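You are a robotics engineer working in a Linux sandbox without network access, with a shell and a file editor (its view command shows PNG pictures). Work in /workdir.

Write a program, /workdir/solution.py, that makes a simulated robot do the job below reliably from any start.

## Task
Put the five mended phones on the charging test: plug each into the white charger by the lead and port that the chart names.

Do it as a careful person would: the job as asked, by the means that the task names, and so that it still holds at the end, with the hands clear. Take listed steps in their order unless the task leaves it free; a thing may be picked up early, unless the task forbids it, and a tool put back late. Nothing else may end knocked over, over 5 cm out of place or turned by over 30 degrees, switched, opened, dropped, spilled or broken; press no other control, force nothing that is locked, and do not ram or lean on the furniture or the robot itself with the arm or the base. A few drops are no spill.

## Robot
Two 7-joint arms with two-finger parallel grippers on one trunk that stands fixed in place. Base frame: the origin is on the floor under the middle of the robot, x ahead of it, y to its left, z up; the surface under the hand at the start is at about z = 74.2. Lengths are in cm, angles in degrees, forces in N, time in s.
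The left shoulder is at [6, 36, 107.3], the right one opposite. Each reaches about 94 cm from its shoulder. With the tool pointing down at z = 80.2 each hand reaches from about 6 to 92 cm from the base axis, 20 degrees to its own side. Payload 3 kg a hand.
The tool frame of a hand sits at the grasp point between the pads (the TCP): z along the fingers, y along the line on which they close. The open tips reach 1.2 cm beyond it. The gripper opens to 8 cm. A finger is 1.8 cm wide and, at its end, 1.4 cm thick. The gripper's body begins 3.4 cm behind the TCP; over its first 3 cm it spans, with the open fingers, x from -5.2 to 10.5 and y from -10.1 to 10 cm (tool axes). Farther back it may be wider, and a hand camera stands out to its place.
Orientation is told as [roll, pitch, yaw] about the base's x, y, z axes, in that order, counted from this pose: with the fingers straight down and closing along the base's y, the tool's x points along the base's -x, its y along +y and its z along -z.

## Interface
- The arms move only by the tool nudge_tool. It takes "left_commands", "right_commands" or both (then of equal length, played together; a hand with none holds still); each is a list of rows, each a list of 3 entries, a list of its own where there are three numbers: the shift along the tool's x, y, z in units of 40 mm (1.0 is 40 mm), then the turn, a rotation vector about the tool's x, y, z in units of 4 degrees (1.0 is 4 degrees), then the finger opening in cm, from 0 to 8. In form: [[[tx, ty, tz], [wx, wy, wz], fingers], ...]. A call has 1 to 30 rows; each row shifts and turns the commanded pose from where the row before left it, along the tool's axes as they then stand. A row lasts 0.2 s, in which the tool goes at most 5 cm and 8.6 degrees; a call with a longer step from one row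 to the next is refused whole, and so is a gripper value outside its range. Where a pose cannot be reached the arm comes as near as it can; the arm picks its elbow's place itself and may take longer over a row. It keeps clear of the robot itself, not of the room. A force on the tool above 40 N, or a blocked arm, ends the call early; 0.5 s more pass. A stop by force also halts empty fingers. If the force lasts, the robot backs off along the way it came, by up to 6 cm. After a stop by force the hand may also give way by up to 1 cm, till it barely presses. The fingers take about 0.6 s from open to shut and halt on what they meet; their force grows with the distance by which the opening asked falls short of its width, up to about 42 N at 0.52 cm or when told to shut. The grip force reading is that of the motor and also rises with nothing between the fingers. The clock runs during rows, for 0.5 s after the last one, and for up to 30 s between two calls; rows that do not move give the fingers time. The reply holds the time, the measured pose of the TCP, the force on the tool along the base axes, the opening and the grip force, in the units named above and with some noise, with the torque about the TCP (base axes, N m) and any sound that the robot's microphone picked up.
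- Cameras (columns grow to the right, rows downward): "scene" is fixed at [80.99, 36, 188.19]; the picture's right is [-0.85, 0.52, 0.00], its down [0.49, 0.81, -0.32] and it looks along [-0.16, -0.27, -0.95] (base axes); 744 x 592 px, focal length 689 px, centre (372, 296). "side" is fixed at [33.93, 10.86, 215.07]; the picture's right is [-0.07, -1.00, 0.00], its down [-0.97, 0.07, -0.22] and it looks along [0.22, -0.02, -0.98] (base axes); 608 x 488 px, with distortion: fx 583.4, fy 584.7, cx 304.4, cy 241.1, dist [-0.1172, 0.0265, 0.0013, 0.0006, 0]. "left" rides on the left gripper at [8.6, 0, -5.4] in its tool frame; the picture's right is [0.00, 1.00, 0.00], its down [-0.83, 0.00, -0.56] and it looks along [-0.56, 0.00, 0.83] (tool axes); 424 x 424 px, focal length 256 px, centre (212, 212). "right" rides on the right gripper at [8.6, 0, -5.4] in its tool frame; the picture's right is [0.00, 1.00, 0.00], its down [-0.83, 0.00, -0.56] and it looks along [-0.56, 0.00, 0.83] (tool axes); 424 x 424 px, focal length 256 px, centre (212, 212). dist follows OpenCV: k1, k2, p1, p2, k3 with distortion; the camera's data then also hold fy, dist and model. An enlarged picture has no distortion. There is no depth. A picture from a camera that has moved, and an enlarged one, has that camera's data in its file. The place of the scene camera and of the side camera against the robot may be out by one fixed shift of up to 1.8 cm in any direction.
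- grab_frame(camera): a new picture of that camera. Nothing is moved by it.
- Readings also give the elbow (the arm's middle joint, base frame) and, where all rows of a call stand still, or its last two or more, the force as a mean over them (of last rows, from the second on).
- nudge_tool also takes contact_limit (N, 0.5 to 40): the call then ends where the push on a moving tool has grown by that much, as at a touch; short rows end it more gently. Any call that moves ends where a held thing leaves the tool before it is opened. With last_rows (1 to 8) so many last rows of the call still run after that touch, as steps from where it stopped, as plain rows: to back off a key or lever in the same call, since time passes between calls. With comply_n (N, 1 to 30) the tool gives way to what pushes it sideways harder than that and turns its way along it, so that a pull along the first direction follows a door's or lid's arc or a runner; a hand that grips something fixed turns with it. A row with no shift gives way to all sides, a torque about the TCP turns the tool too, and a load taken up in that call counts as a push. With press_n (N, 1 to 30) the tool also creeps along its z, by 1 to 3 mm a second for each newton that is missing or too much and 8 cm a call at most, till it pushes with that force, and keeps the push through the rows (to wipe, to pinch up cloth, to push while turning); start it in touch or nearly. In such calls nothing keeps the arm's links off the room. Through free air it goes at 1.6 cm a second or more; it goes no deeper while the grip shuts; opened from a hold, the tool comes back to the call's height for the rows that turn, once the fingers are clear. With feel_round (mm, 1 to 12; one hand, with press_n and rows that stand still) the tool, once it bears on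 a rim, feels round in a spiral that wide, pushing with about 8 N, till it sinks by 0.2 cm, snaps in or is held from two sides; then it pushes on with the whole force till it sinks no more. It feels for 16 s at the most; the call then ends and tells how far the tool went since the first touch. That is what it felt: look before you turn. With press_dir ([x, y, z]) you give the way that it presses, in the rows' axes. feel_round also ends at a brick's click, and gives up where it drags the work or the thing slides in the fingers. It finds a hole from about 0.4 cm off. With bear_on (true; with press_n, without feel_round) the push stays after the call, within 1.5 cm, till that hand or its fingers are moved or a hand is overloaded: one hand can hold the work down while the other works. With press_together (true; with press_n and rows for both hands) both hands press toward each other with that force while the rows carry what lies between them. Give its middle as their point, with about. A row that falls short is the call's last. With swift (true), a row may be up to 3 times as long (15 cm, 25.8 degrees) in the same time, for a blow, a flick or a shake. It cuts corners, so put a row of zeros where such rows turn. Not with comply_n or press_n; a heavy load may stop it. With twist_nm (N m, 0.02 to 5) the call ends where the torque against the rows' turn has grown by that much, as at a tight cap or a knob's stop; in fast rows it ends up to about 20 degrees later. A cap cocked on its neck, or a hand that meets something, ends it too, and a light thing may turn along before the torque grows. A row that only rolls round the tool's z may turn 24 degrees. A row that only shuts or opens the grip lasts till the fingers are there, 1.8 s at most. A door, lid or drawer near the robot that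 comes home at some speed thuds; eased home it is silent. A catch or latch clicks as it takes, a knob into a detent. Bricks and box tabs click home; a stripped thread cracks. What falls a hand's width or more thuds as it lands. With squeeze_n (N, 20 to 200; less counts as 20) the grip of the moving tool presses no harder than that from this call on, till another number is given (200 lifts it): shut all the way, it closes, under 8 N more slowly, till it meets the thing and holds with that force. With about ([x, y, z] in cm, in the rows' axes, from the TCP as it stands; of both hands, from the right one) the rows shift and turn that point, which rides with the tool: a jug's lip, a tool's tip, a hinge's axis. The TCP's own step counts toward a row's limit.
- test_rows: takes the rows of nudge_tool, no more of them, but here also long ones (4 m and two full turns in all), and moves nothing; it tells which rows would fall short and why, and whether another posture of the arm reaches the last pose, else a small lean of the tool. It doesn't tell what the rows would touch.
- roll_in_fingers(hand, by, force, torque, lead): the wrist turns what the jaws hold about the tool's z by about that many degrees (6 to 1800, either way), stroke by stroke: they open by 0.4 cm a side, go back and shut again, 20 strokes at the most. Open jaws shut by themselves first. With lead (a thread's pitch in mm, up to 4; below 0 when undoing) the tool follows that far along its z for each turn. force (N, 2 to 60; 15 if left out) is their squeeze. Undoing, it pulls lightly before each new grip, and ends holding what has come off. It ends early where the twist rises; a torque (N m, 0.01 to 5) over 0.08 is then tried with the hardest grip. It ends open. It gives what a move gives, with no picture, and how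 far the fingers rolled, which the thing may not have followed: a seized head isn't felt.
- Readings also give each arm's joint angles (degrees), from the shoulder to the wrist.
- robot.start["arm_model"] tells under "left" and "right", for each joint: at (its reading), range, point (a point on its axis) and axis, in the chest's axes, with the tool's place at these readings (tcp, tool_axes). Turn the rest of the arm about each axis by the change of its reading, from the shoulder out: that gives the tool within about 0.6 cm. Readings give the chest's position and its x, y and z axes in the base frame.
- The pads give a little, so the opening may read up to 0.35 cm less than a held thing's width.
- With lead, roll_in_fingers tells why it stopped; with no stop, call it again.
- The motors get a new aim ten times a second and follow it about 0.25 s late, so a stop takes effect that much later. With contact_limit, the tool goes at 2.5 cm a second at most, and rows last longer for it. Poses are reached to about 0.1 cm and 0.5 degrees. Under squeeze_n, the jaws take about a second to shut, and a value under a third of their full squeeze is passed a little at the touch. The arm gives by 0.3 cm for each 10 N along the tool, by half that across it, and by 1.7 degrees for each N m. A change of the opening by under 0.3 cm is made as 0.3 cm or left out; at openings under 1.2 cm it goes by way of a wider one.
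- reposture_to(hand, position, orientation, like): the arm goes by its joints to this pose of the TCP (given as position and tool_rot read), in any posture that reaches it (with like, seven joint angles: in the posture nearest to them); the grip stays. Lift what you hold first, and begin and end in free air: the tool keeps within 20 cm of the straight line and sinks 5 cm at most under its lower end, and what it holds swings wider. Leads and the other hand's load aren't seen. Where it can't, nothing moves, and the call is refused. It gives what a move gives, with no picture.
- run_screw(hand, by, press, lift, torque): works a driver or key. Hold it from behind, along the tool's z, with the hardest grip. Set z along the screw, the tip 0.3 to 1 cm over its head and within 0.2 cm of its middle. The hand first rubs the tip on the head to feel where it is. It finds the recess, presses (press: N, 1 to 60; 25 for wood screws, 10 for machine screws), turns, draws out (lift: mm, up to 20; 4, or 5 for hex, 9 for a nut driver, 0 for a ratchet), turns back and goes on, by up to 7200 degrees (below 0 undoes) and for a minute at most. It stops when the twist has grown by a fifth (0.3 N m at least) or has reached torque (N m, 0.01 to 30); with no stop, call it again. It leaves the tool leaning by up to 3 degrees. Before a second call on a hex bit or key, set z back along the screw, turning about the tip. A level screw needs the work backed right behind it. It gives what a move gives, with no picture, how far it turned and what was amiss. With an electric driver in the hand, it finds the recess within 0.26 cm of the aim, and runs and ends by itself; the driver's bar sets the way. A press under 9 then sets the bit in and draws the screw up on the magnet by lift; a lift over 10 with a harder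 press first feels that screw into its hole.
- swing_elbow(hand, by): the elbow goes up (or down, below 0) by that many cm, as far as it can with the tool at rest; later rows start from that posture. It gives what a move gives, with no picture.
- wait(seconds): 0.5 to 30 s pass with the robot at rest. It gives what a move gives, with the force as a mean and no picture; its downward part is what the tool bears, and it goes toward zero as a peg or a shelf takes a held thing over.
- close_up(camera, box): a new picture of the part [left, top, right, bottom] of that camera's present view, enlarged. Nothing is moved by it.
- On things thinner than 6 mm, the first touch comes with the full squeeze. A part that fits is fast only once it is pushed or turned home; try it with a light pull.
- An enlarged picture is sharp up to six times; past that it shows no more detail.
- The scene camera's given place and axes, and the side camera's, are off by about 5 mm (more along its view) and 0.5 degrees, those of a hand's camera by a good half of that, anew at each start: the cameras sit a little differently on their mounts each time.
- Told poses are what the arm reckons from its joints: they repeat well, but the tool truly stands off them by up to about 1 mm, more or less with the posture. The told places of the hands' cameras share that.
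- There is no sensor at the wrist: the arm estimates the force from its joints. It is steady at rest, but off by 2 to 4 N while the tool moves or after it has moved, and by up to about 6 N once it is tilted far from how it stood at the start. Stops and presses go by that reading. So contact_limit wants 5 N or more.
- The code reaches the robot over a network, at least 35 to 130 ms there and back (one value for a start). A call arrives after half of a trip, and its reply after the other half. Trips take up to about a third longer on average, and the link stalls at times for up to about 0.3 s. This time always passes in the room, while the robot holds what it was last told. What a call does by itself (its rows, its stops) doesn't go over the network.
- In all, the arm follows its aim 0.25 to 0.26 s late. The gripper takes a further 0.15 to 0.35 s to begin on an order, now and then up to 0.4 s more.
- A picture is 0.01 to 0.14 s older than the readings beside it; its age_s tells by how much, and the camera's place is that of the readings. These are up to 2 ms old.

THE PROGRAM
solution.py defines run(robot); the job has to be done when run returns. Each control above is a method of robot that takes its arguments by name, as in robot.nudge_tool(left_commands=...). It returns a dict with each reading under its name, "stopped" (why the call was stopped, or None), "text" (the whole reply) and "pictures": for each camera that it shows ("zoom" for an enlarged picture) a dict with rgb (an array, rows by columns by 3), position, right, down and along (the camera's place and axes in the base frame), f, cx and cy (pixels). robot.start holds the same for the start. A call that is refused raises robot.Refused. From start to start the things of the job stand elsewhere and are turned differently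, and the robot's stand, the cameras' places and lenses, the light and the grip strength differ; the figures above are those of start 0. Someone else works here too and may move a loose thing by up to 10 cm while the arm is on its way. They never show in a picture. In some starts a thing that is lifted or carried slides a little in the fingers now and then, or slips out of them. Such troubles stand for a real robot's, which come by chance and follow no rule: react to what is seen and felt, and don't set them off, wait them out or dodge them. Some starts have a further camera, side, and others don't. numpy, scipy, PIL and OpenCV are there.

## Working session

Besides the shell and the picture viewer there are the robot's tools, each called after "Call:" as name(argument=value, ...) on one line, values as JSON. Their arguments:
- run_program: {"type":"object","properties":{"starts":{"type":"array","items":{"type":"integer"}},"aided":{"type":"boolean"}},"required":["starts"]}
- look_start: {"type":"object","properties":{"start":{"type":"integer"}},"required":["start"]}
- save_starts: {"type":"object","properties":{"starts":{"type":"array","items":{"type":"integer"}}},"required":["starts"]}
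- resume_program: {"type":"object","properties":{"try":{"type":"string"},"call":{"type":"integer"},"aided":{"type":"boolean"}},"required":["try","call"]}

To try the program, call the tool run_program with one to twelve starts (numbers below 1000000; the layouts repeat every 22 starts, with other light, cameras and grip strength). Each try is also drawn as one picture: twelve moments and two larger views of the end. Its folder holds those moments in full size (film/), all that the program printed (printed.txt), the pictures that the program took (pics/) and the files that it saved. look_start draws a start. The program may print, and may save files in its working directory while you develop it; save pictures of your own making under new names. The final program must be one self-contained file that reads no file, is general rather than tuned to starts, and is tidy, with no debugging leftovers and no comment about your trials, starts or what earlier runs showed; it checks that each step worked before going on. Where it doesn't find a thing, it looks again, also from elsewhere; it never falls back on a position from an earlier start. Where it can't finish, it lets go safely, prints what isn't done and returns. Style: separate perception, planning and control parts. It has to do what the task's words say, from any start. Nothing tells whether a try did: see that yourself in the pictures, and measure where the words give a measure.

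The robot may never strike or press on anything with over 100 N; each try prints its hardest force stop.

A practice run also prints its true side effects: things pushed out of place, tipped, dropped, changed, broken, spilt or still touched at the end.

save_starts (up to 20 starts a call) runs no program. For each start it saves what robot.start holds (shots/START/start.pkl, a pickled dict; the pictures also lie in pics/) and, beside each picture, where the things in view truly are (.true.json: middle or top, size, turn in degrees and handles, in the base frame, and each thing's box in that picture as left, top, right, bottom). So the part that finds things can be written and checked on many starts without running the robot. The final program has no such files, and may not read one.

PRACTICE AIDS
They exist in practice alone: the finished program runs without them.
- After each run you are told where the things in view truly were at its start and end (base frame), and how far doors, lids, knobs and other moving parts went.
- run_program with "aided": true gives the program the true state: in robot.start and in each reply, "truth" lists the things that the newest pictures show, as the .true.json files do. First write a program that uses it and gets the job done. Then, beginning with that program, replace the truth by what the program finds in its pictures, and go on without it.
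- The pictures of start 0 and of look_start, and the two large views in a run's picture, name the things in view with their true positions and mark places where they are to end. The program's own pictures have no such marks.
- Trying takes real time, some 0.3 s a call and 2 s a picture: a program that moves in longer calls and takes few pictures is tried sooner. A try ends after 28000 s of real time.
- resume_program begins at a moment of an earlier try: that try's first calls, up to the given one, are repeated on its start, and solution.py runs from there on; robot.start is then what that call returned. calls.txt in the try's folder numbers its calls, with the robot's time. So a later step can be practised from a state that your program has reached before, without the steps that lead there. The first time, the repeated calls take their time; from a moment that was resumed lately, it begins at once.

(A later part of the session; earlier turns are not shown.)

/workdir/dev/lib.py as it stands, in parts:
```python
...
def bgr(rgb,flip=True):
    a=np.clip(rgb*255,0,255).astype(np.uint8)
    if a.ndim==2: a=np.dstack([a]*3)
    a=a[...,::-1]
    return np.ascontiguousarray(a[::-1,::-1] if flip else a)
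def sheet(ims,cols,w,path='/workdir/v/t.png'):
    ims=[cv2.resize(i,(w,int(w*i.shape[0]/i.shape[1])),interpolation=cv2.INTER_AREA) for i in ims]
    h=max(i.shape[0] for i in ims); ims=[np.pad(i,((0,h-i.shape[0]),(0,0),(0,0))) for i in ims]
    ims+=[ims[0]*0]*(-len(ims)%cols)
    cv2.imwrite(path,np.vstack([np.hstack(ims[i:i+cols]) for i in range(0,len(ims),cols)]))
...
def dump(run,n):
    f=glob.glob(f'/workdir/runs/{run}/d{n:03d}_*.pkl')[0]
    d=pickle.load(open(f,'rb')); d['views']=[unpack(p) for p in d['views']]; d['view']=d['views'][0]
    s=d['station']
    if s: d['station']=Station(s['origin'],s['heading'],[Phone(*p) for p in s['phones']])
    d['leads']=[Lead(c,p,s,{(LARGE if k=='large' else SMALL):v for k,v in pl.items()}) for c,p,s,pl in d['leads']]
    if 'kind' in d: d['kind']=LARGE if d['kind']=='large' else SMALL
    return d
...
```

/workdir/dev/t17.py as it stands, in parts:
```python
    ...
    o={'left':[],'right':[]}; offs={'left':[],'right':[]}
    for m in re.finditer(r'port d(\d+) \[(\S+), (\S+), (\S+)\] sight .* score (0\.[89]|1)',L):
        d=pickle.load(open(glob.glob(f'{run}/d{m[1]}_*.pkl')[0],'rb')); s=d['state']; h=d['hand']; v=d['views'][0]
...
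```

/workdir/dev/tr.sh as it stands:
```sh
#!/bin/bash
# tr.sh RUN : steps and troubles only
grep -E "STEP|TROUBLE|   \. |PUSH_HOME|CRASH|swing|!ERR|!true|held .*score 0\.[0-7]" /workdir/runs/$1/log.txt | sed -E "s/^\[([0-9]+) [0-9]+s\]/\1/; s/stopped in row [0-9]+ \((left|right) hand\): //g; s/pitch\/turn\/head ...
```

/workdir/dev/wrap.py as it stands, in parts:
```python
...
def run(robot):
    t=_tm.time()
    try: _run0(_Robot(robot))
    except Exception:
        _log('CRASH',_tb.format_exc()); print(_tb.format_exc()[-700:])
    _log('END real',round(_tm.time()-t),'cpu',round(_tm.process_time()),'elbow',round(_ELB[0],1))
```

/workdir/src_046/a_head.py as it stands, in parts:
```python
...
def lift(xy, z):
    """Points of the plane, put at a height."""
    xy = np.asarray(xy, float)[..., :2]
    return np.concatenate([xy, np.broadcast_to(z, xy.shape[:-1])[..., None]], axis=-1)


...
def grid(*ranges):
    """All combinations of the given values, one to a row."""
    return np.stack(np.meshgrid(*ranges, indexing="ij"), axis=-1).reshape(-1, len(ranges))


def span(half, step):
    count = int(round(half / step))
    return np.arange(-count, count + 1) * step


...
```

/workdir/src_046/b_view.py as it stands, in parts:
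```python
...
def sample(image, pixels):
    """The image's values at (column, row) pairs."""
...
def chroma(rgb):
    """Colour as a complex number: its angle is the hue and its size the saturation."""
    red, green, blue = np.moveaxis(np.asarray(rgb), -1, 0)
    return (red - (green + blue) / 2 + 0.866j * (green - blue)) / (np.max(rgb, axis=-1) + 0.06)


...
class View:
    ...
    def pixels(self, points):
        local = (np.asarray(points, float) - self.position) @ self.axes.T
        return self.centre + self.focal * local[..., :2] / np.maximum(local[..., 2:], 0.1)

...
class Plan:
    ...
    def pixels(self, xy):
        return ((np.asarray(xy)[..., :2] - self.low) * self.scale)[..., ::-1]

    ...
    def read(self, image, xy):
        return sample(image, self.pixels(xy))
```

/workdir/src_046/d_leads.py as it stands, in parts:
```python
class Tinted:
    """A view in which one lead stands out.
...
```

```bash
cd /workdir && ls runs | tr '\n' ' ' | cut -c1-1500; df -h /workdir | tail -1; grep -n -B12 -A4 "STICKS" runs/041_start77/log.txt | cut -c1-260 | head -60; grep -c STICKS runs/04*/log.txt | grep -v ':0'
```

```text
003_start0 004_start0 005_start0 006_start0 007_start0 007_start1 007_start10 007_start2 007_start3 007_start4 007_start5 007_start6 007_start7 007_start8 007_start9 008_start11 008_start12 008_start13 008_start14 008_start15 008_start16 008_start17 008_start18 008_start19 008_start20 008_start21 009_start0 010_start0 011_start0 012_start12 013_start0 014_start12 015_start12 016_start12 017_start23 017_start25 017_start27 017_start30 017_start34 017_start39 017_start41 017_start42 018_start0 018_start25 018_start27 018_start34 019_start0 019_start23 019_start25 019_start27 019_start34 019_start39 020_start0 020_start25 020_start27 020_start39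 021_start39 022_start39 023_start25 024_start25 024_start39 024_start46 024_start48 024_start50 024_start52 024_start54 024_start57 025_start52 026_start57 027_start57 028_start57 029_start57 030_start57 031_start54 032_start57 033_start54 034_start57 035_start57 036_start57 037_start66 037_start67 037_start69 037_start71 037_start73 037_start75 037_start77 037_start79 037_start80 037_start81 038_start52 039_start46 039_start69 039_start80 040_start46 040_start69 040_start80 041_start67 041_start68 041_start70 041_start72 041_start73 041_start74 041_start75 041_start77 041_start78 041_start79 041_start82 041_start83 042_start77 043_start77 044_start77 045_start77 046_start101 046_start102 046_start76 046_start77 046_start83 046_start84 046_start85 046_start86 046_start87 046_start88 046_start91 046_start93 
/dev/vda        252G  6.0G   76G   8% /
13-[97 203s]   seat True off [0.15, -0.02, 0.03] pushes 1.05s
14-[98 206s]   home 1.50s [68.82, 6.31, 77.29]
15-[114 218s] SCENE d008 gL(13,18,-85|0.97) gS(8,18,-85|0.97) rL(28,12,-94|0.99) rS(24,11,-95|0.99) yS(29,-11,-109|0.98) wL(22,-11,78|0.95) wS(18,-11,79|1.00) bL(6,-20,123|0.95) bS(2,-17,120|0.95) cpu8.4
16-[114 218s] STEP white large right cost 17.73 cord 0.0 at [21.87, -10.6] pitch/turn/head -15.0 0.0 78 goal None way [([23.0, -17.0], 96), ([24.0, -4.0], 41)]
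17-[116 231s]   aim d009 err [0.12, -0.05] 0 z 74.6 tilt 91
18-[120 240s]   grip 1.54 30.5
19-[132 287s]   port d010 [70.45, -8.06, 76.34] moved [-0.0, 0.1, -0.06] score 0.99
20-[133 287s]   held d011 [-0.03, 0.06] up 0.0 roll 7.0 score 0.87 true [-0.0, 0.0] up 1
21-[135 292s]   port d012 [70.45, -8.04, 76.35] sight [-0.0, 0.02, 0.01] score 0.99
22-[140 305s]   seat True off [-0.26, -0.03, -0.23] pushes 1.57 1.46
23-[141 309s]   home 1.50 [68.6, -8.19, 77.13]
24-[143 311s]   port d013 [70.45, -8.03, 76.35] sight [-0.0, 0.01, 0.0] score 0.96
25:[143 311s] STEP STICKS False
26-[150 324s]   port d014 [70.45, -8.04, 76.34] moved [-0.0, 0.12, -0.06] score 0.99
27-[151 324s]   held d015 [-0.08, 0.06] up 5.0 roll 7.0 score 0.89 true [-0.15, 0.06] up 6
28-[153 329s]   port d016 [70.45, -8.04, 76.37] sight [0.0, 0.0, 0.03] score 0.98
29-[155 336s]   seat True off [0.13, -0.06, -0.03] pushes 1.07s
--
77-[372 809s]   seat True off [0.01, -0.07, -0.08] pushes 1.19s
78-[373 812s]   home 1.49s [74.68, 14.12, 81.19]
79-[389 824s] SCENE d044 rS(31,12,119|0.99) yS(29,-10,-109|0.98) wS(21,-20,-74|0.99) bS(33,-13,-130|0.98) cpu6.4
80-[389 824s] STEP blue small right cost 4.4 cord 0.0 at [32.84, -13.09] pitch/turn/head -15.0 0.0 -130 goal None way []
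81-[393 842s]   aim d045 err [-0.21, 0.15] 1 z 74.4 tilt 89
82-[397 850s]   grip 1.09 30.4
83-[406 875s]   port d046 [76.13, -16.04, 79.97] moved [0.2, -0.0, -0.08] score 0.99
84-[407 875s]   held d047 [0.03, 0.07] up 2.5 roll 2.0 score 0.97 true [0.3, -0.01] up 4
85-[409 878s]   port d048 [76.13, -16.04, 79.98] sight [0.0, 0.0, 0.01] score 0.98
86-[416 894s]   seat True off [0.53, -0.01, -0.59] pushes 0.67~ 0.67~
87-[417 897s]   home 1.47 [75.08, -16.0, 80.59]
88-[419 899s]   port d049 [76.13, -16.03, 80.0] sight [-0.0, 0.01, 0.02] score 0.99
89:[419 899s] STEP STICKS False
90-[426 912s]   port d050 [76.13, -16.04, 80.0] moved [0.2, -0.0, -0.05] score 0.99
91-[427 912s]   held d051 [0.1, 0.38] up -4.5 roll -3.0 score 0.84 true [-1.06, -0.18] up 31
92-[429 918s]   port d052 [76.13, -16.02, 79.97] sight [-0.0, 0.02, -0.03] score 0.99
93-[434 931s]   seat True off [0.62, -0.05, -0.2] pushes 0.58~ 0.58~
94-[435 934s]   home 1.49 [74.98, -16.05, 80.47]
95-[437 937s]   port d053 [76.13, -16.05, 80.01] sight [0.0, -0.03, 0.04] score 1.0
96:[437 937s] STEP STICKS False
97-[444 949s]   port d054 [76.18, -16.05, 79.97] moved [0.25, -0.01, -0.08] score 0.99
98-[445 949s]   held d055 [0.11, 0.41] up -4.5 roll -3.0 score 0.8 true [-1.02, -0.14] up 31
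99-[447 955s]   port d056 [76.18, -16.06, 79.96] sight [0.0, -0.01, -0.01] score 0.99
100-[453 969s]   seat True off [0.58, -0.03, -0.18] pushes 0.62 0.62~
101-[454 972s]   home 1.49 [74.98, -16.04, 80.46]
102-[456 975s]   port d057 [76.18, -16.04, 79.98] sight [-0.0, 0.02, 0.02] score 1.0
103:[456 975s] STEP STICKS False
104-[457 978s] TROUBLE the plug does not go in
105-[480 1018s] SCENE d058 rS(31,12,120|0.99) yS(29,-9,-115|0.56) !ERR 1.2 7 wS(21,-20,-75|0.99) bS(32,-13,-137|0.88) !ERR 0.1 88 cpu5.8
106-[480 1018s] STEP blue small right cost 19.0 cord 0.0 at [31.68, -12.77] pitch/turn/head -15.0 0.0 -137 goal None way []
107-[483 1034s]   aim d059 err [0.77, -1.1] -91 z 74.7 tilt 86
--
110-[487 1043s] STEP UNKINK ([36.3, 3.3], -168, 18.7)
111-[507 1073s] SCENE d060 rS(31,12,120|0.99) yS(29,-10,-108|0.98) wS(21,-20,-75|0.99) bS(39,2,156|0.88) !ERR 0.1 51 cpu5.1
112-[507 1073s] STEP red small right cost 18.0 cord 0.0 at [31.04, 12.13] pitch/turn/head -15.0 0.0 120 goal None way []
113-[509 1085s]   aim d061 err [0.02, 0.01] 0 z 74.3 tilt 90
114-[512 1091s]   sink 0.12
115-[513 1093s]   grip 1.09 31.1
116-[521 1118s]   port d062 [76.14, 6.76, 79.98] moved [0.3, 0.17, -0.07] score 0.98
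117-[522 1118s]   held d063 [0.04, -0.04] up 2.0 roll 0.0 score 0.96 true [0.06, -0.04] up 0
118-[524 1120s]   port d064 [76.14, 6.75, 79.99] sight [0.0, -0.01, 0.01] score 0.99
119-[528 1134s]   seat True off [0.52, 0.14, -0.13] pushes 1.65 0.68~
runs/041_start68/log.txt:1
runs/041_start75/log.txt:1
runs/041_start77/log.txt:7
runs/046_start87/log.txt:2
```

```bash
cd /workdir; cat dev/lib.py; W=200 dev/tr.sh 046_start87 | tail -70
```

```text
import glob,pickle,sys,time
exec(''.join(open(f).read() for f in sorted(glob.glob('/workdir/'+__import__('os').environ.get('SRC','src')+'/[a-z]_*.py'))))
def load(path):
    d=pickle.load(open(path,'rb'))
    whole=View.of(d['full']); tiles=[View.of(t) for t in d['tiles']]
    v=View.joined(whole,tiles) if len(tiles)>1 else tiles[0]
    d['whole']=whole; d['T']={t['name']:t for t in d['truth'] or []}
    return v,d
S17=[23,25,27,30,34,39,41,42]
def bgr(rgb,flip=True):
    a=np.clip(rgb*255,0,255).astype(np.uint8)
    if a.ndim==2: a=np.dstack([a]*3)
    a=a[...,::-1]
    return np.ascontiguousarray(a[::-1,::-1] if flip else a)
def sheet(ims,cols,w,path='/workdir/v/t.png'):
    ims=[cv2.resize(i,(w,int(w*i.shape[0]/i.shape[1])),interpolation=cv2.INTER_AREA) for i in ims]
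    h=max(i.shape[0] for i in ims); ims=[np.pad(i,((0,h-i.shape[0]),(0,0),(0,0))) for i in ims]
    ims+=[ims[0]*0]*(-len(ims)%cols)
    cv2.imwrite(path,np.vstack([np.hstack(ims[i:i+cols]) for i in range(0,len(ims),cols)]))
def unpack(p):
    rgb=cv2.imdecode(p['png'],cv2.IMREAD_COLOR).astype(np.float32)/255*p['k']
    return View(rgb,p['position'],p['axes'],p['focal'],p['centre'])
def dump(run,n):
    f=glob.glob(f'/workdir/runs/{run}/d{n:03d}_*.pkl')[0]
    d=pickle.load(open(f,'rb')); d['views']=[unpack(p) for p in d['views']]; d['view']=d['views'][0]
    s=d['station']
    if s: d['station']=Station(s['origin'],s['heading'],[Phone(*p) for p in s['phones']])
    d['leads']=[Lead(c,p,s,{(LARGE if k=='large' else SMALL):v for k,v in pl.items()}) for c,p,s,pl in d['leads']]
    if 'kind' in d: d['kind']=LARGE if d['kind']=='large' else SMALL
    return d
_NAMES={'green':131,'red':1,'yellow':49,'blue':-137}
def nm(c):
    c=chroma(c)
    return 'white' if abs(c)<.2 else min(_NAMES,key=lambda n:abs(wrap(np.degrees(np.angle(c))-_NAMES[n])))
def scene_of_old(run,n):
    import os
    f=f'/workdir/runs/{run}/c{n:03d}.pkl'
    if not os.path.exists(f):
        d=dump(run,n); sc=Scene(d['view'],d['station'],d['leads'])
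        ix={l:i for i,l in enumerate(d['leads'])}
        K=lambda D:{(ix[l],k.name):v for (l,k),v in D.items()}
        pickle.dump(({k:(p.xy,p.heading,p.score,p.on_edge) for k,p in K(sc.plugs).items()},K(sc.cords),K(sc.hidden),{ix[l]:v for l,v in sc.clutter.items()}),open(f,'wb'))
    d=pickle.load(open(glob.glob(f'/workdir/runs/{run}/d{n:03d}_*.pkl')[0],'rb')); s=d['station']
    d['station']=Station(s['origin'],s['heading'],[Phone(*p) for p in s['phones']])
    L=d['leads']=[Lead(c,p,s,{(LARGE if k=='large' else SMALL):v for k,v in pl.items()}) for c,p,s,pl in d['leads']]
    a,b,c,e=pickle.load(open(f,'rb')); kk={'large':LARGE,'small':SMALL}; sc=Scene.__new__(Scene)
    U=lambda D:{(L[i],kk[k]):v for (i,k),v in D.items()}
    sc.plugs={k:Plug(k[1],*v) for k,v in U(a).items()}; sc.cords=U(b); sc.hidden=U(c); sc.clutter={L[i]:v for i,v in e.items()}
    return sc,d
def scenes(pattern):
    return [(f.split('/')[-2],int(f.split('/')[-1][1:4])) for f in sorted(glob.glob(f'/workdir/runs/{pattern}/d*_scene.pkl'))]
220 SCENE d020 gS(13,18,42) rS(28,11,101) yL(-) !true [15.7 -4.9] z74.6 t90 yS(12,-5,88|0.6) wS(34,-12,-128|0.8) bL(6,-20,91) bS(1,-20,86)
233 SCENE d021 gS(13,18,42) rS(27,11,101) yL(-) !true [15.7 -4.9] z74.6 t90 yS(11,-5,87) wS(33,-12,-128|0.8) bL(5,-20,88) bS(-) !true [  1.  -19.7] z74.5 t90
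245 SCENE d022 gS(13,18,42) rS(28,11,102) yL(-) !true [15.7 -4.9] z74.6 t90 yS(16,-6,130|0.6) !ERR 4.6 44 wS(34,-12,-129|0.8) bL(6,-20,87|0.8) bS(1,-20,91|0.8)
245 STEP yLr cost 50.7 cord 2 at [15.5,-11.9] pth -15 0 89 goal ([20,-16.5],0) way [([28,-28],137),([37,-18],72)]
277 SCENE d024 gS(13,18,42) rS(27,11,101) yL(-) !true [14.9  0.7] z105.5 t20 yS(23,1,160|0.8) !ERR 2.6 85 wS(33,-12,-129|0.8) bL(5,-20,87) bS(1,-20,87)
290 SCENE d025 gS(13,18,43) rS(28,11,102) yL(-) !true [ 39.3 -43.6] z132.7 t21 yS(-) !true [ 43.3 -45.8] z111.5 t6 wS(34,-12,-128|0.8) bL(6,-20,91|0.8) bS(1,-20,88|0.8)
303 SCENE d026 gS(13,18,40) rS(27,11,102) yL(-) !true [ 17.5 -16.2] z104.8 t12 yS(24,-17,159|0.8) !ERR 2.5 83 wS(33,-12,-128|0.8) bL(5,-20,87) bS(-) !true [  1.  -19.7] z74.5 t90
315 SCENE d027 gS(13,18,42) rS(27,11,102) yL(-) !true [29.5  0.8] z104.9 t12 yS(36,-0,155|0.8) !ERR 2.8 80 wS(34,-12,-129|0.8) bL(6,-20,88) bS(1,-20,90|0.8)
315 STEP bLr cost 62.0 cord 2 at [5.5,-24.0] pth -15 0 89 goal ([20,-15],0) way [([28,-28],134),([37,-19],74)]
317    . r {} [70.4,-23.0,85.5] [0.1,0.1,89.3] F [-0.5,0.9,1.1] 1.3 [heard: thud]
321 TROUBLE something lies under the fingers
338 SCENE d029 gS(13,18,41) rS(27,11,101) yL(7,-17,156) yS(13,-12,113) wS(33,-12,-129|0.8) bL(5,-20,85) bS(2,-20,100|0.6) !ERR 0.8 12
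338 STEP yLr cost 40.2 at [6.7,-16.6] pth 0 180 156 goal ([15.5,-21],-40) way [([34,3],-70),([29,-10],-55)]
370 STEP yLr cost 8.4 at [15.6,-20.5] pth -15 0 -30  way [([35,-2],40),([25,7],20)]
411 STEP bLr cost 52.6 cord 6 at [5.6,-27.8] pth 0 0 86 goal ([25.2,27],0) 
439 STEP bLl cost 26 at [17.7,24.8] pth -15 0 -30  way [([34,-7],43),([25,2],18)]
492 STEP ySl cost 0 at [30.7,1.3] pth -15 0 -137  
525 TROUBLE the fingers do not hold the lead properly: 0.5 cm
547 SCENE d053 gS(13,18,41) rS(28,11,102) yS(30,1,-132|0.8) !ERR 0.3 53 wS(34,-13,-139) bS(35,-12,-127)
547 STEP wSl cost 17.5 cord 5 at [28.3,-7.8] pth -15 0 -135 goal ([25.9,-11.9],-114) 
573 SCENE d055 gS(13,18,42) rS(28,11,102) yS(30,1,-132|0.8) !ERR 0.3 53 wS(29,-19,-110|0.8) bS(35,-12,-128)
573 STEP wSl cost 0 at [28.7,-18.6] pth -15 0 -110  
611 SCENE d061 gS(13,18,42) rS(28,11,102) yS(30,1,-132|0.8) !ERR 0.3 53 bS(35,-12,-128)
611 STEP bSr cost 4.4 at [34.6,-11.7] pth -15 0 -128  
641 STEP STICKS False
666 TROUBLE the port does not show
672    . r {cl: 8.0} [41.9,-11.9,75.9] [0.1,-14.5,-127.9] F [-1,-0.1,5] 1.1 [contact; ]
732 SCENE d075 gS(13,18,42) rS(28,11,102) yS(30,1,-133|0.8) !ERR 0.3 52 bS(34,-15,-176)
732 STEP bSr cost 10.4 at [34.3,-14.7] pth -15 0 -176  
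740 STEP UNKINK ([36.7,5.8],-178,21.5)
760 SCENE d077 gS(13,18,42) rS(27,11,102) yS(-) !true [30.2  1.3] z74.7 t80 bS(38,6,147)
773 SCENE d078 gS(13,18,43) rS(28,11,103) yS(30,2,-140|0.8) !ERR 0.7 45 bS(38,6,146)
773 STEP gSl cost 16.8 at [13.2,18.1] pth -15 0 43 goal ([16.5,23],69) 
799 SCENE d080 gS(17,23,70) rS(28,11,102) yS(-) !true [29.4  1.6] z74.7 t81 bS(38,6,147)
811 SCENE d081 gS(17,23,70) rS(28,11,103) yS(29,2,-134|0.8) !ERR 0.7 55 bS(38,6,146)
811 STEP bSr cost 7.4 at [38.4,6.0] pth -15 0 146  
819 STEP UNKINK ([27.1,20.6],150,22.9)
839 SCENE d083 gS(16,24,69) rS(27,11,102) yS(29,2,-128|0.8) !ERR 0.1 52 bS(28,22,108|0.8)
839 STEP rSr cost 14.8 at [27.4,11.4] pth -15 0 102  
875 SCENE d088 gS(16,23,68) yS(19,-1,-93|0.8) !ERR 0.2 65 bS(28,21,108)
875 STEP ySl cost 32.5 at [19.3,-1.2] pth -15 0 -93 goal ([30,-1.5],-121) 
883 STEP UNKINK ([35.9,0.1],-147,10.4)
903 STEP ySr cost 18.6 at [34.2,1.2] pth -15 0 -150  
946 STEP STICKS True
972 SCENE d102 gS(16,24,70) yS(-) !true [ 3.1 -0.2] z79.7 t110 bS(29,20,109)
985 SCENE d103 gS(17,23,70) yS(-) !true [ 3.1 -0.2] z79.7 t110 bS(29,20,109)
998 SCENE d104 gS(18,-42,84|0.5) !ERR 65.2 15 yS(16,7,168|0.5) !ERR 15 80 bS(-) !true [28.8 20.5] z74.4 t89
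999   swing True right [43,-1,111] 0 [23,3,16,108,13,88,36] off 14 strain 0 room 71.9 [] 
1010 SCENE d105 gS(16,24,70) yS(-) !true [ 3.1 -0.2] z79.7 t110 bS(29,20,111)
1010 STEP bSr cost 58.5 cord 3 at [27.7,14.5] pth 0 0 86 goal ([15.3,-19.8],-68) 
1019    . r {cl: 8.0} [60.9,-20.3,84.9] [0,0,-57.8] F [3.1,3.2,-0.4] 0.2 [contact; ]
1019 TROUBLE contact; 
1041 SCENE d107 gS(16,24,70) yS(-) !true [ 6.6 -2.9] z77 t128 bS(25,16,66)
1054 SCENE d108 gS(17,23,70) yS(20,5,165|0.5) !ERR 16 50 bS(26,16,69)
1054 STEP bSr cost 38.4 at [25.5,15.5] pth -15 0 69  
1088 TROUBLE the port does not show
1153 SCENE d116 gS(17,23,70) yS(6,-3,-30) !ERR 0.6 35 bS(26,15,68|0.8) !ERR 0.2 65
1153 STEP bSr cost 29.0 cord 2 at [26.9,10.9] pth 0 0 76 goal ([14.9,-20.7],-68) 
1182 SCENE d118 gS(16,24,70) yS(-) !true [ 6.6 -2.9] z77 t128 bS(13,-24,-58|0.8) !ERR 0.3 70
1195 SCENE d119 gS(17,23,70) yS(-) !true [ 6.6 -2.9] z77 t128 bS(-) !true [ 13.  -24.9] z75 t78
1208 SCENE d120 gS(16,-41,177|0.6) !ERR 64.8 72 yS(18,8,165|0.5) !ERR 16.4 50 bS(13,-24,-65|0.8) !ERR 0.2 63
1208 STEP bSr cost 41.9 cord 2 at [14.7,-20.7] pth -15 180 -68 goal ([25.3,17.1],160) 
1235 SCENE d122 gS(16,24,70) yS(-) !true [ 6.6 -2.9] z77 t128 bS(29,19,166)
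1248 SCENE d123 gS(17,23,70) yS(6,-3,-43|0.8) !ERR 1 21 bS(29,18,162)
1248 STEP bSl cost 43.4 at [28.7,18.2] pth 0 0 162 goal ([27.1,-5.1],-147) 
1274 SCENE d125 gS(17,23,70) yS(6,-3,-34|0.8) !ERR 0.6 30 bS(28,-6,-109)
1274 STEP bSl cost 55.4 at [28.3,-6.0] pth 0 0 -109 goal ([27.4,-0.4],-139) 
1300 SCENE d127 gS(17,23,70) yS(7,-2,-30) !ERR 0.4 29 bS(28,-1,-121)
1300 STEP bSr cost 48.4 at [28.3,-0.8] pth -15 0 -121  
1335 TROUBLE the port does not show
```

```bash
cd /workdir && for r in 041_start68 041_start75 041_start77; do echo == $r; grep -h -B3 "STICKS True" runs/$r/log.txt | cut -c1-200; done; sed -n '/^\[611/,/^\[740/p' runs/046_start87/log.txt | cut -c1-220;  sed -n '/^\[903/,/^\[972/p' runs/046_start87/log.txt | cut -c1-220
```

```text
== 041_start68
== 041_start75
== 041_start77
[584 1251s]   home 1.51 [74.55, -8.52, 80.7]
[586 1253s]   port d073 [76.23, -8.68, 79.79] sight [0.0, -0.27, -0.22] score 0.6
[590 1269s]   home -0.18~ 0.69 1.50 [74.53, -8.5, 80.57]
[590 1269s] STEP STICKS True
--
[762 1612s]   home 1.50 [75.08, 6.73, 80.77]
[764 1615s]   port d093 [76.14, 6.39, 79.33] sight [0.0, -0.41, -0.66] score 0.6
[768 1631s]   home 0.02~ 0.53 1.49 [75.05, 6.74, 80.76]
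[768 1631s] STEP STICKS True
[611 1178s] SCENE d061 gS(13,18,42|0.99) rS(28,11,102|0.99) yS(30,1,-132|0.88) !ERR 0.3 53 bS(35,-12,-128|0.99) cpu5.4
[611 1178s] STEP blue small right cost 4.4 cord 0.0 at [34.6, -11.72] pitch/turn/head -15.0 0.0 -128 goal None way []
[615 1193s]   aim d062 err [-0.08, -0.05] 0 z 74.3 tilt 90
[619 1201s]   grip 1.1 30.0
[628 1226s]   port d063 [76.13, -16.13, 80.0] moved [0.2, -0.35, -0.05] score 0.74
[630 1228s]   port d064 [76.18, -16.2, 79.99] moved [0.25, -0.41, -0.06] score 0.98
[631 1228s]   held d065 [0.43, 0.66] up -8.5 roll -2.0 score 0.87 true [-0.02, -0.25] up 1
[633 1232s]   port d066 [76.18, -16.22, 80.0] sight [-0.0, -0.02, 0.01] score 1.0
[636 1241s]   seat True off [0.97, 0.03, 0.09] pushes 0.23~
[637 1241s]   held d067 [-0.03, -0.06] up 2.0 roll 2.0 score 0.9 true [-0.5, -0.01] up 25
[639 1246s]   home 1.48 [75.16, -16.18, 80.48]
[641 1249s]   port d068 [76.18, -16.3, 80.01] sight [-0.0, -0.08, 0.01] score 0.67
[641 1249s] STEP STICKS False
[648 1262s]   port d069 [76.28, -16.69, 80.39] moved [0.35, -0.9, 0.34] score 0.0
[650 1263s]   port d070 [78.33, -14.89, 79.71] moved [2.4, 0.9, -0.34] score 0.29
[656 1273s]   port d071 [73.98, -15.17, 80.41] moved [-1.95, 0.62, 0.36] score 0.02
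[658 1275s]   port d072 [75.33, -16.28, 80.48] moved [-0.6, -0.49, 0.43] score 0.02
[664 1285s]   port d073 [76.23, -14.86, 80.82] moved [0.3, 0.93, 0.77] score 0.16
[666 1286s]   port d074 [74.28, -15.04, 79.89] moved [-1.65, 0.75, -0.16] score 0.01
[666 1286s] TROUBLE the port does not show
[672 1307s]    . r {'contact_limit': 8.0} [41.92, -11.99, 75.91] [0.1, -14.5, -127.9] F [-1.0, -0.1, 5.0] 1.1 ['stopped in row 5 (right hand): contact; ']
[732 1350s] SCENE d075 gS(13,18,42|0.99) rS(28,11,102|0.99) yS(30,1,-133|0.88) !ERR 0.3 52 bS(34,-15,-176|0.98) cpu5.7
[732 1350s] STEP blue small right cost 10.4 cord 0.0 at [34.32, -14.7] pitch/turn/head -15.0 0.0 -176 goal None way []
[736 1366s]   aim d076 err [-0.07, -0.12] 1 z 74.6 tilt 90
[739 1372s]   sink 0.07
[740 1374s]   grip 0.62 29.6
[903 1633s] SCENE d090 gS(17,23,70|0.99) yS(34,1,-150|0.98) bS(29,20,115|0.99) cpu4.8
[903 1633s] STEP yellow small right cost 18.64 cord 0.0 at [34.25, 1.22] pitch/turn/head -15.0 0.0 -150 goal None way []
[907 1647s]   aim d091 err [-0.07, -0.17] -1 z 74.5 tilt 90
[911 1655s]   grip 1.14 29.8
[919 1680s]   port d092 [76.28, -1.03, 79.94] moved [0.25, -0.11, -0.11] score 0.98
[920 1680s]   held d093 [0.29, 0.59] up -0.5 roll 3.0 score 0.94 true [0.02, 0.15] up 0
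[922 1686s]   port d094 [76.28, -1.06, 79.97] sight [-0.0, -0.03, 0.03] score 0.98
[937 1728s]   seat True off [0.45, 0.2, -0.2] pushes 1.69 1.36 1.57 1.47 1.54 1.49 1.55 0.70
[938 1728s]   held d095 [-0.05, 0.28] up 4.5 roll 7.0 score 0.89 true [-0.55, 0.4] up 9
[940 1734s]   home 1.49 [74.88, -1.09, 80.56]
[942 1737s]   port d096 [76.28, -0.84, 79.46] sight [0.0, 0.22, -0.51] score 0.76
[946 1752s]   home -0.20~ 0.69 1.52 [74.83, -1.11, 80.61]
[946 1752s] STEP STICKS True
[951 1762s]   gap d097 yellow small None true [73.83, -1.3, 79.7] port [76.28, -1.06, 79.97]
[953 1764s]   gap d098 yellow small None true [73.83, -1.3, 79.7] port [76.28, -1.06, 79.97]
[955 1766s]   gap d099 yellow small None true [73.83, -1.3, 79.7] port [76.28, -1.06, 79.97]
[957 1768s]   gap d100 yellow small None true [73.83, -1.3, 79.7] port [76.28, -1.06, 79.97]
[959 1770s]   gap d101 yellow small None true [73.83, -1.3, 79.7] port [76.28, -1.06, 79.97]
[972 1775s] SCENE d102 gS(16,24,70|0.99) yS(-) !true [ 3.1 -0.2] z79.7 t110 bS(29,20,109|0.99) cpu4.6
```

```bash
cd /workdir && export OMP_NUM_THREADS=1 && cat dev/see.py; python - <<'E'
exec(open('/workdir/dev/lib.py').read())
for n in (63,66,67,68,69,70,75,92,96,102,116):
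    d=dump('046_start87',n)
    print(n,d['call'],[(k[:14],t['centre'],t['yaw'],t['_call']) for k,t in d['truth'].items() if 'orange' in k or 'teal' in k])
E
python dev/see.py 046_start87 4 400 65 66 67 68 69 70 75; cat runs/046_start87/printed.txt | tail -20
```

```text
import sys
exec(open('/workdir/dev/lib.py').read())
run=sys.argv[1]; cols=int(sys.argv[2]); w=int(sys.argv[3]); ims=[]
for n in sys.argv[4:]:
    d=dump(run,int(n))
    for v in d['views']:
        i=bgr(v.rgb); i=cv2.resize(i,(w,int(w*i.shape[0]/i.shape[1])),interpolation=cv2.INTER_AREA); cv2.putText(i,n,(5,20),0,.6,(0,255,255),2); ims.append(i)
sheet(ims,cols,w)
63 628 []
66 633 []
67 637 []
68 641 []
69 648 []
70 650 []
75 732 []
92 919 []
96 942 []
102 972 []
116 1153 []
Trying again: something lies under the fingers
Trying again: the fingers do not hold the lead properly: 0.59 cm
Trying again: the port does not show
Trying again: the five phones are not in view
Trying again: a move was stopped: stopped in row 12 (right hand): the force on the tool changed by as much as was asked; the commanded pose now lies on the row's line, as far along as the tool got
Trying again: the port does not show
Trying again: the five phones are not in view
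Trying again: the port does not show
Trying again: the five phones are not in view
Stopped: dev abort
Not done: the small plug of the lead for phone 1 from the left.
Not done: the small plug of the lead for phone 3 from the left.
Not done: the small plug of the lead for phone 5 from the left.
```

View /workdir/v/t.png

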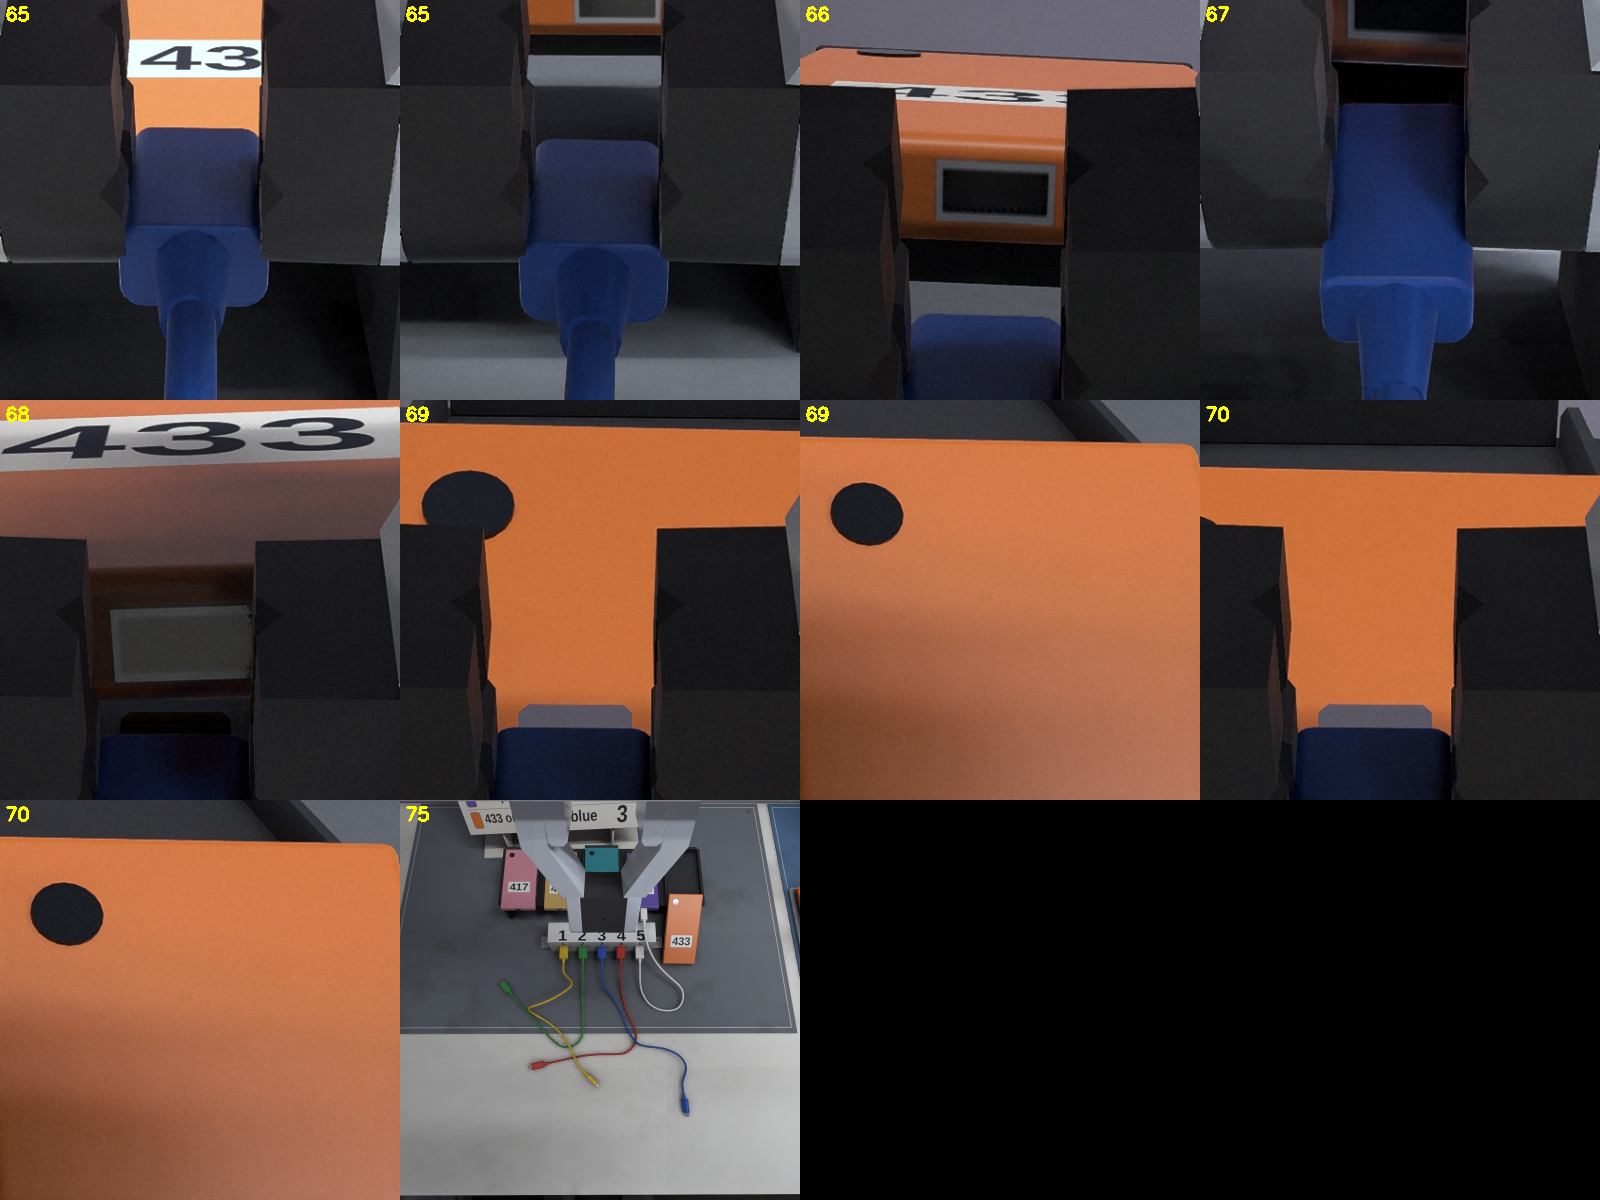

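```bash
cd /workdir && export OMP_NUM_THREADS=1 && python - <<'E'
exec(open('/workdir/dev/lib.py').read())
import re
ims=[]
for f in sorted(glob.glob('/workdir/runs/04*/log.txt')):
    L=open(f).read().split('\n'); run=f.split('/')[-2]
    for i,l in enumerate(L):
        if 'STICKS' in l:
            n=int([re.search(r'port d(\d+)',k)[1] for k in L[i-3:i] if 'port d' in k][-1])
            d=dump(run,n); v=d['view']; st=d['station']; near=d['near']
            ph=min(st.phones,key=lambda p:np.linalg.norm(p.front-near[:2]))
            pts=near+lift(grid(np.zeros(1),span(.3,.1)),0)[:,None]+np.array([[0,0,z] for z in span(.1,.05)])
            c=chroma(sample(v.smooth,v.pixels(pts)))/chroma(ph.colour)
            im=bgr(v.rgb); P=v.pixels(pts).reshape(-1,2)
            for p in P: cv2.circle(im,(int(im.shape[1]-p[0]),int(im.shape[0]-p[1])),1,(0,255,0),-1)
            t=Tinted(v,ph.colour)
            print(run,n,d['kind'].name,l.split()[-1],np.round(c.mean(),2),t.read(t.solid,pts).mean().round(2))
            cv2.putText(im,f'{run[:3]}_{run[9:]} {n} {l.split()[-1]}',(3,25),0,.9,(0,255,255),2); ims.append(im)
sheet(ims,6,260)
E
```

```text
041_start68 11 large False (0.13-0.06j) 0.0
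041_start75 56 small False (-0.02+0.01j) 0.0
041_start77 13 large False (-0.41+0.23j) 0.0
041_start77 49 small False (-0.12-0.05j) 0.0
041_start77 53 small False (-0.21-0.1j) 0.0
041_start77 57 small False (-0.25-0.13j) 0.0
041_start77 65 small False (-0.01-0.04j) 0.0
041_start77 73 small True (0.58-0j) 0.64
041_start77 93 small True (0.43-0.05j) 0.37
046_start87 68 small False (0.44-0.06j) 0.48
046_start87 96 small True (-0.01+0.02j) 0.0
```

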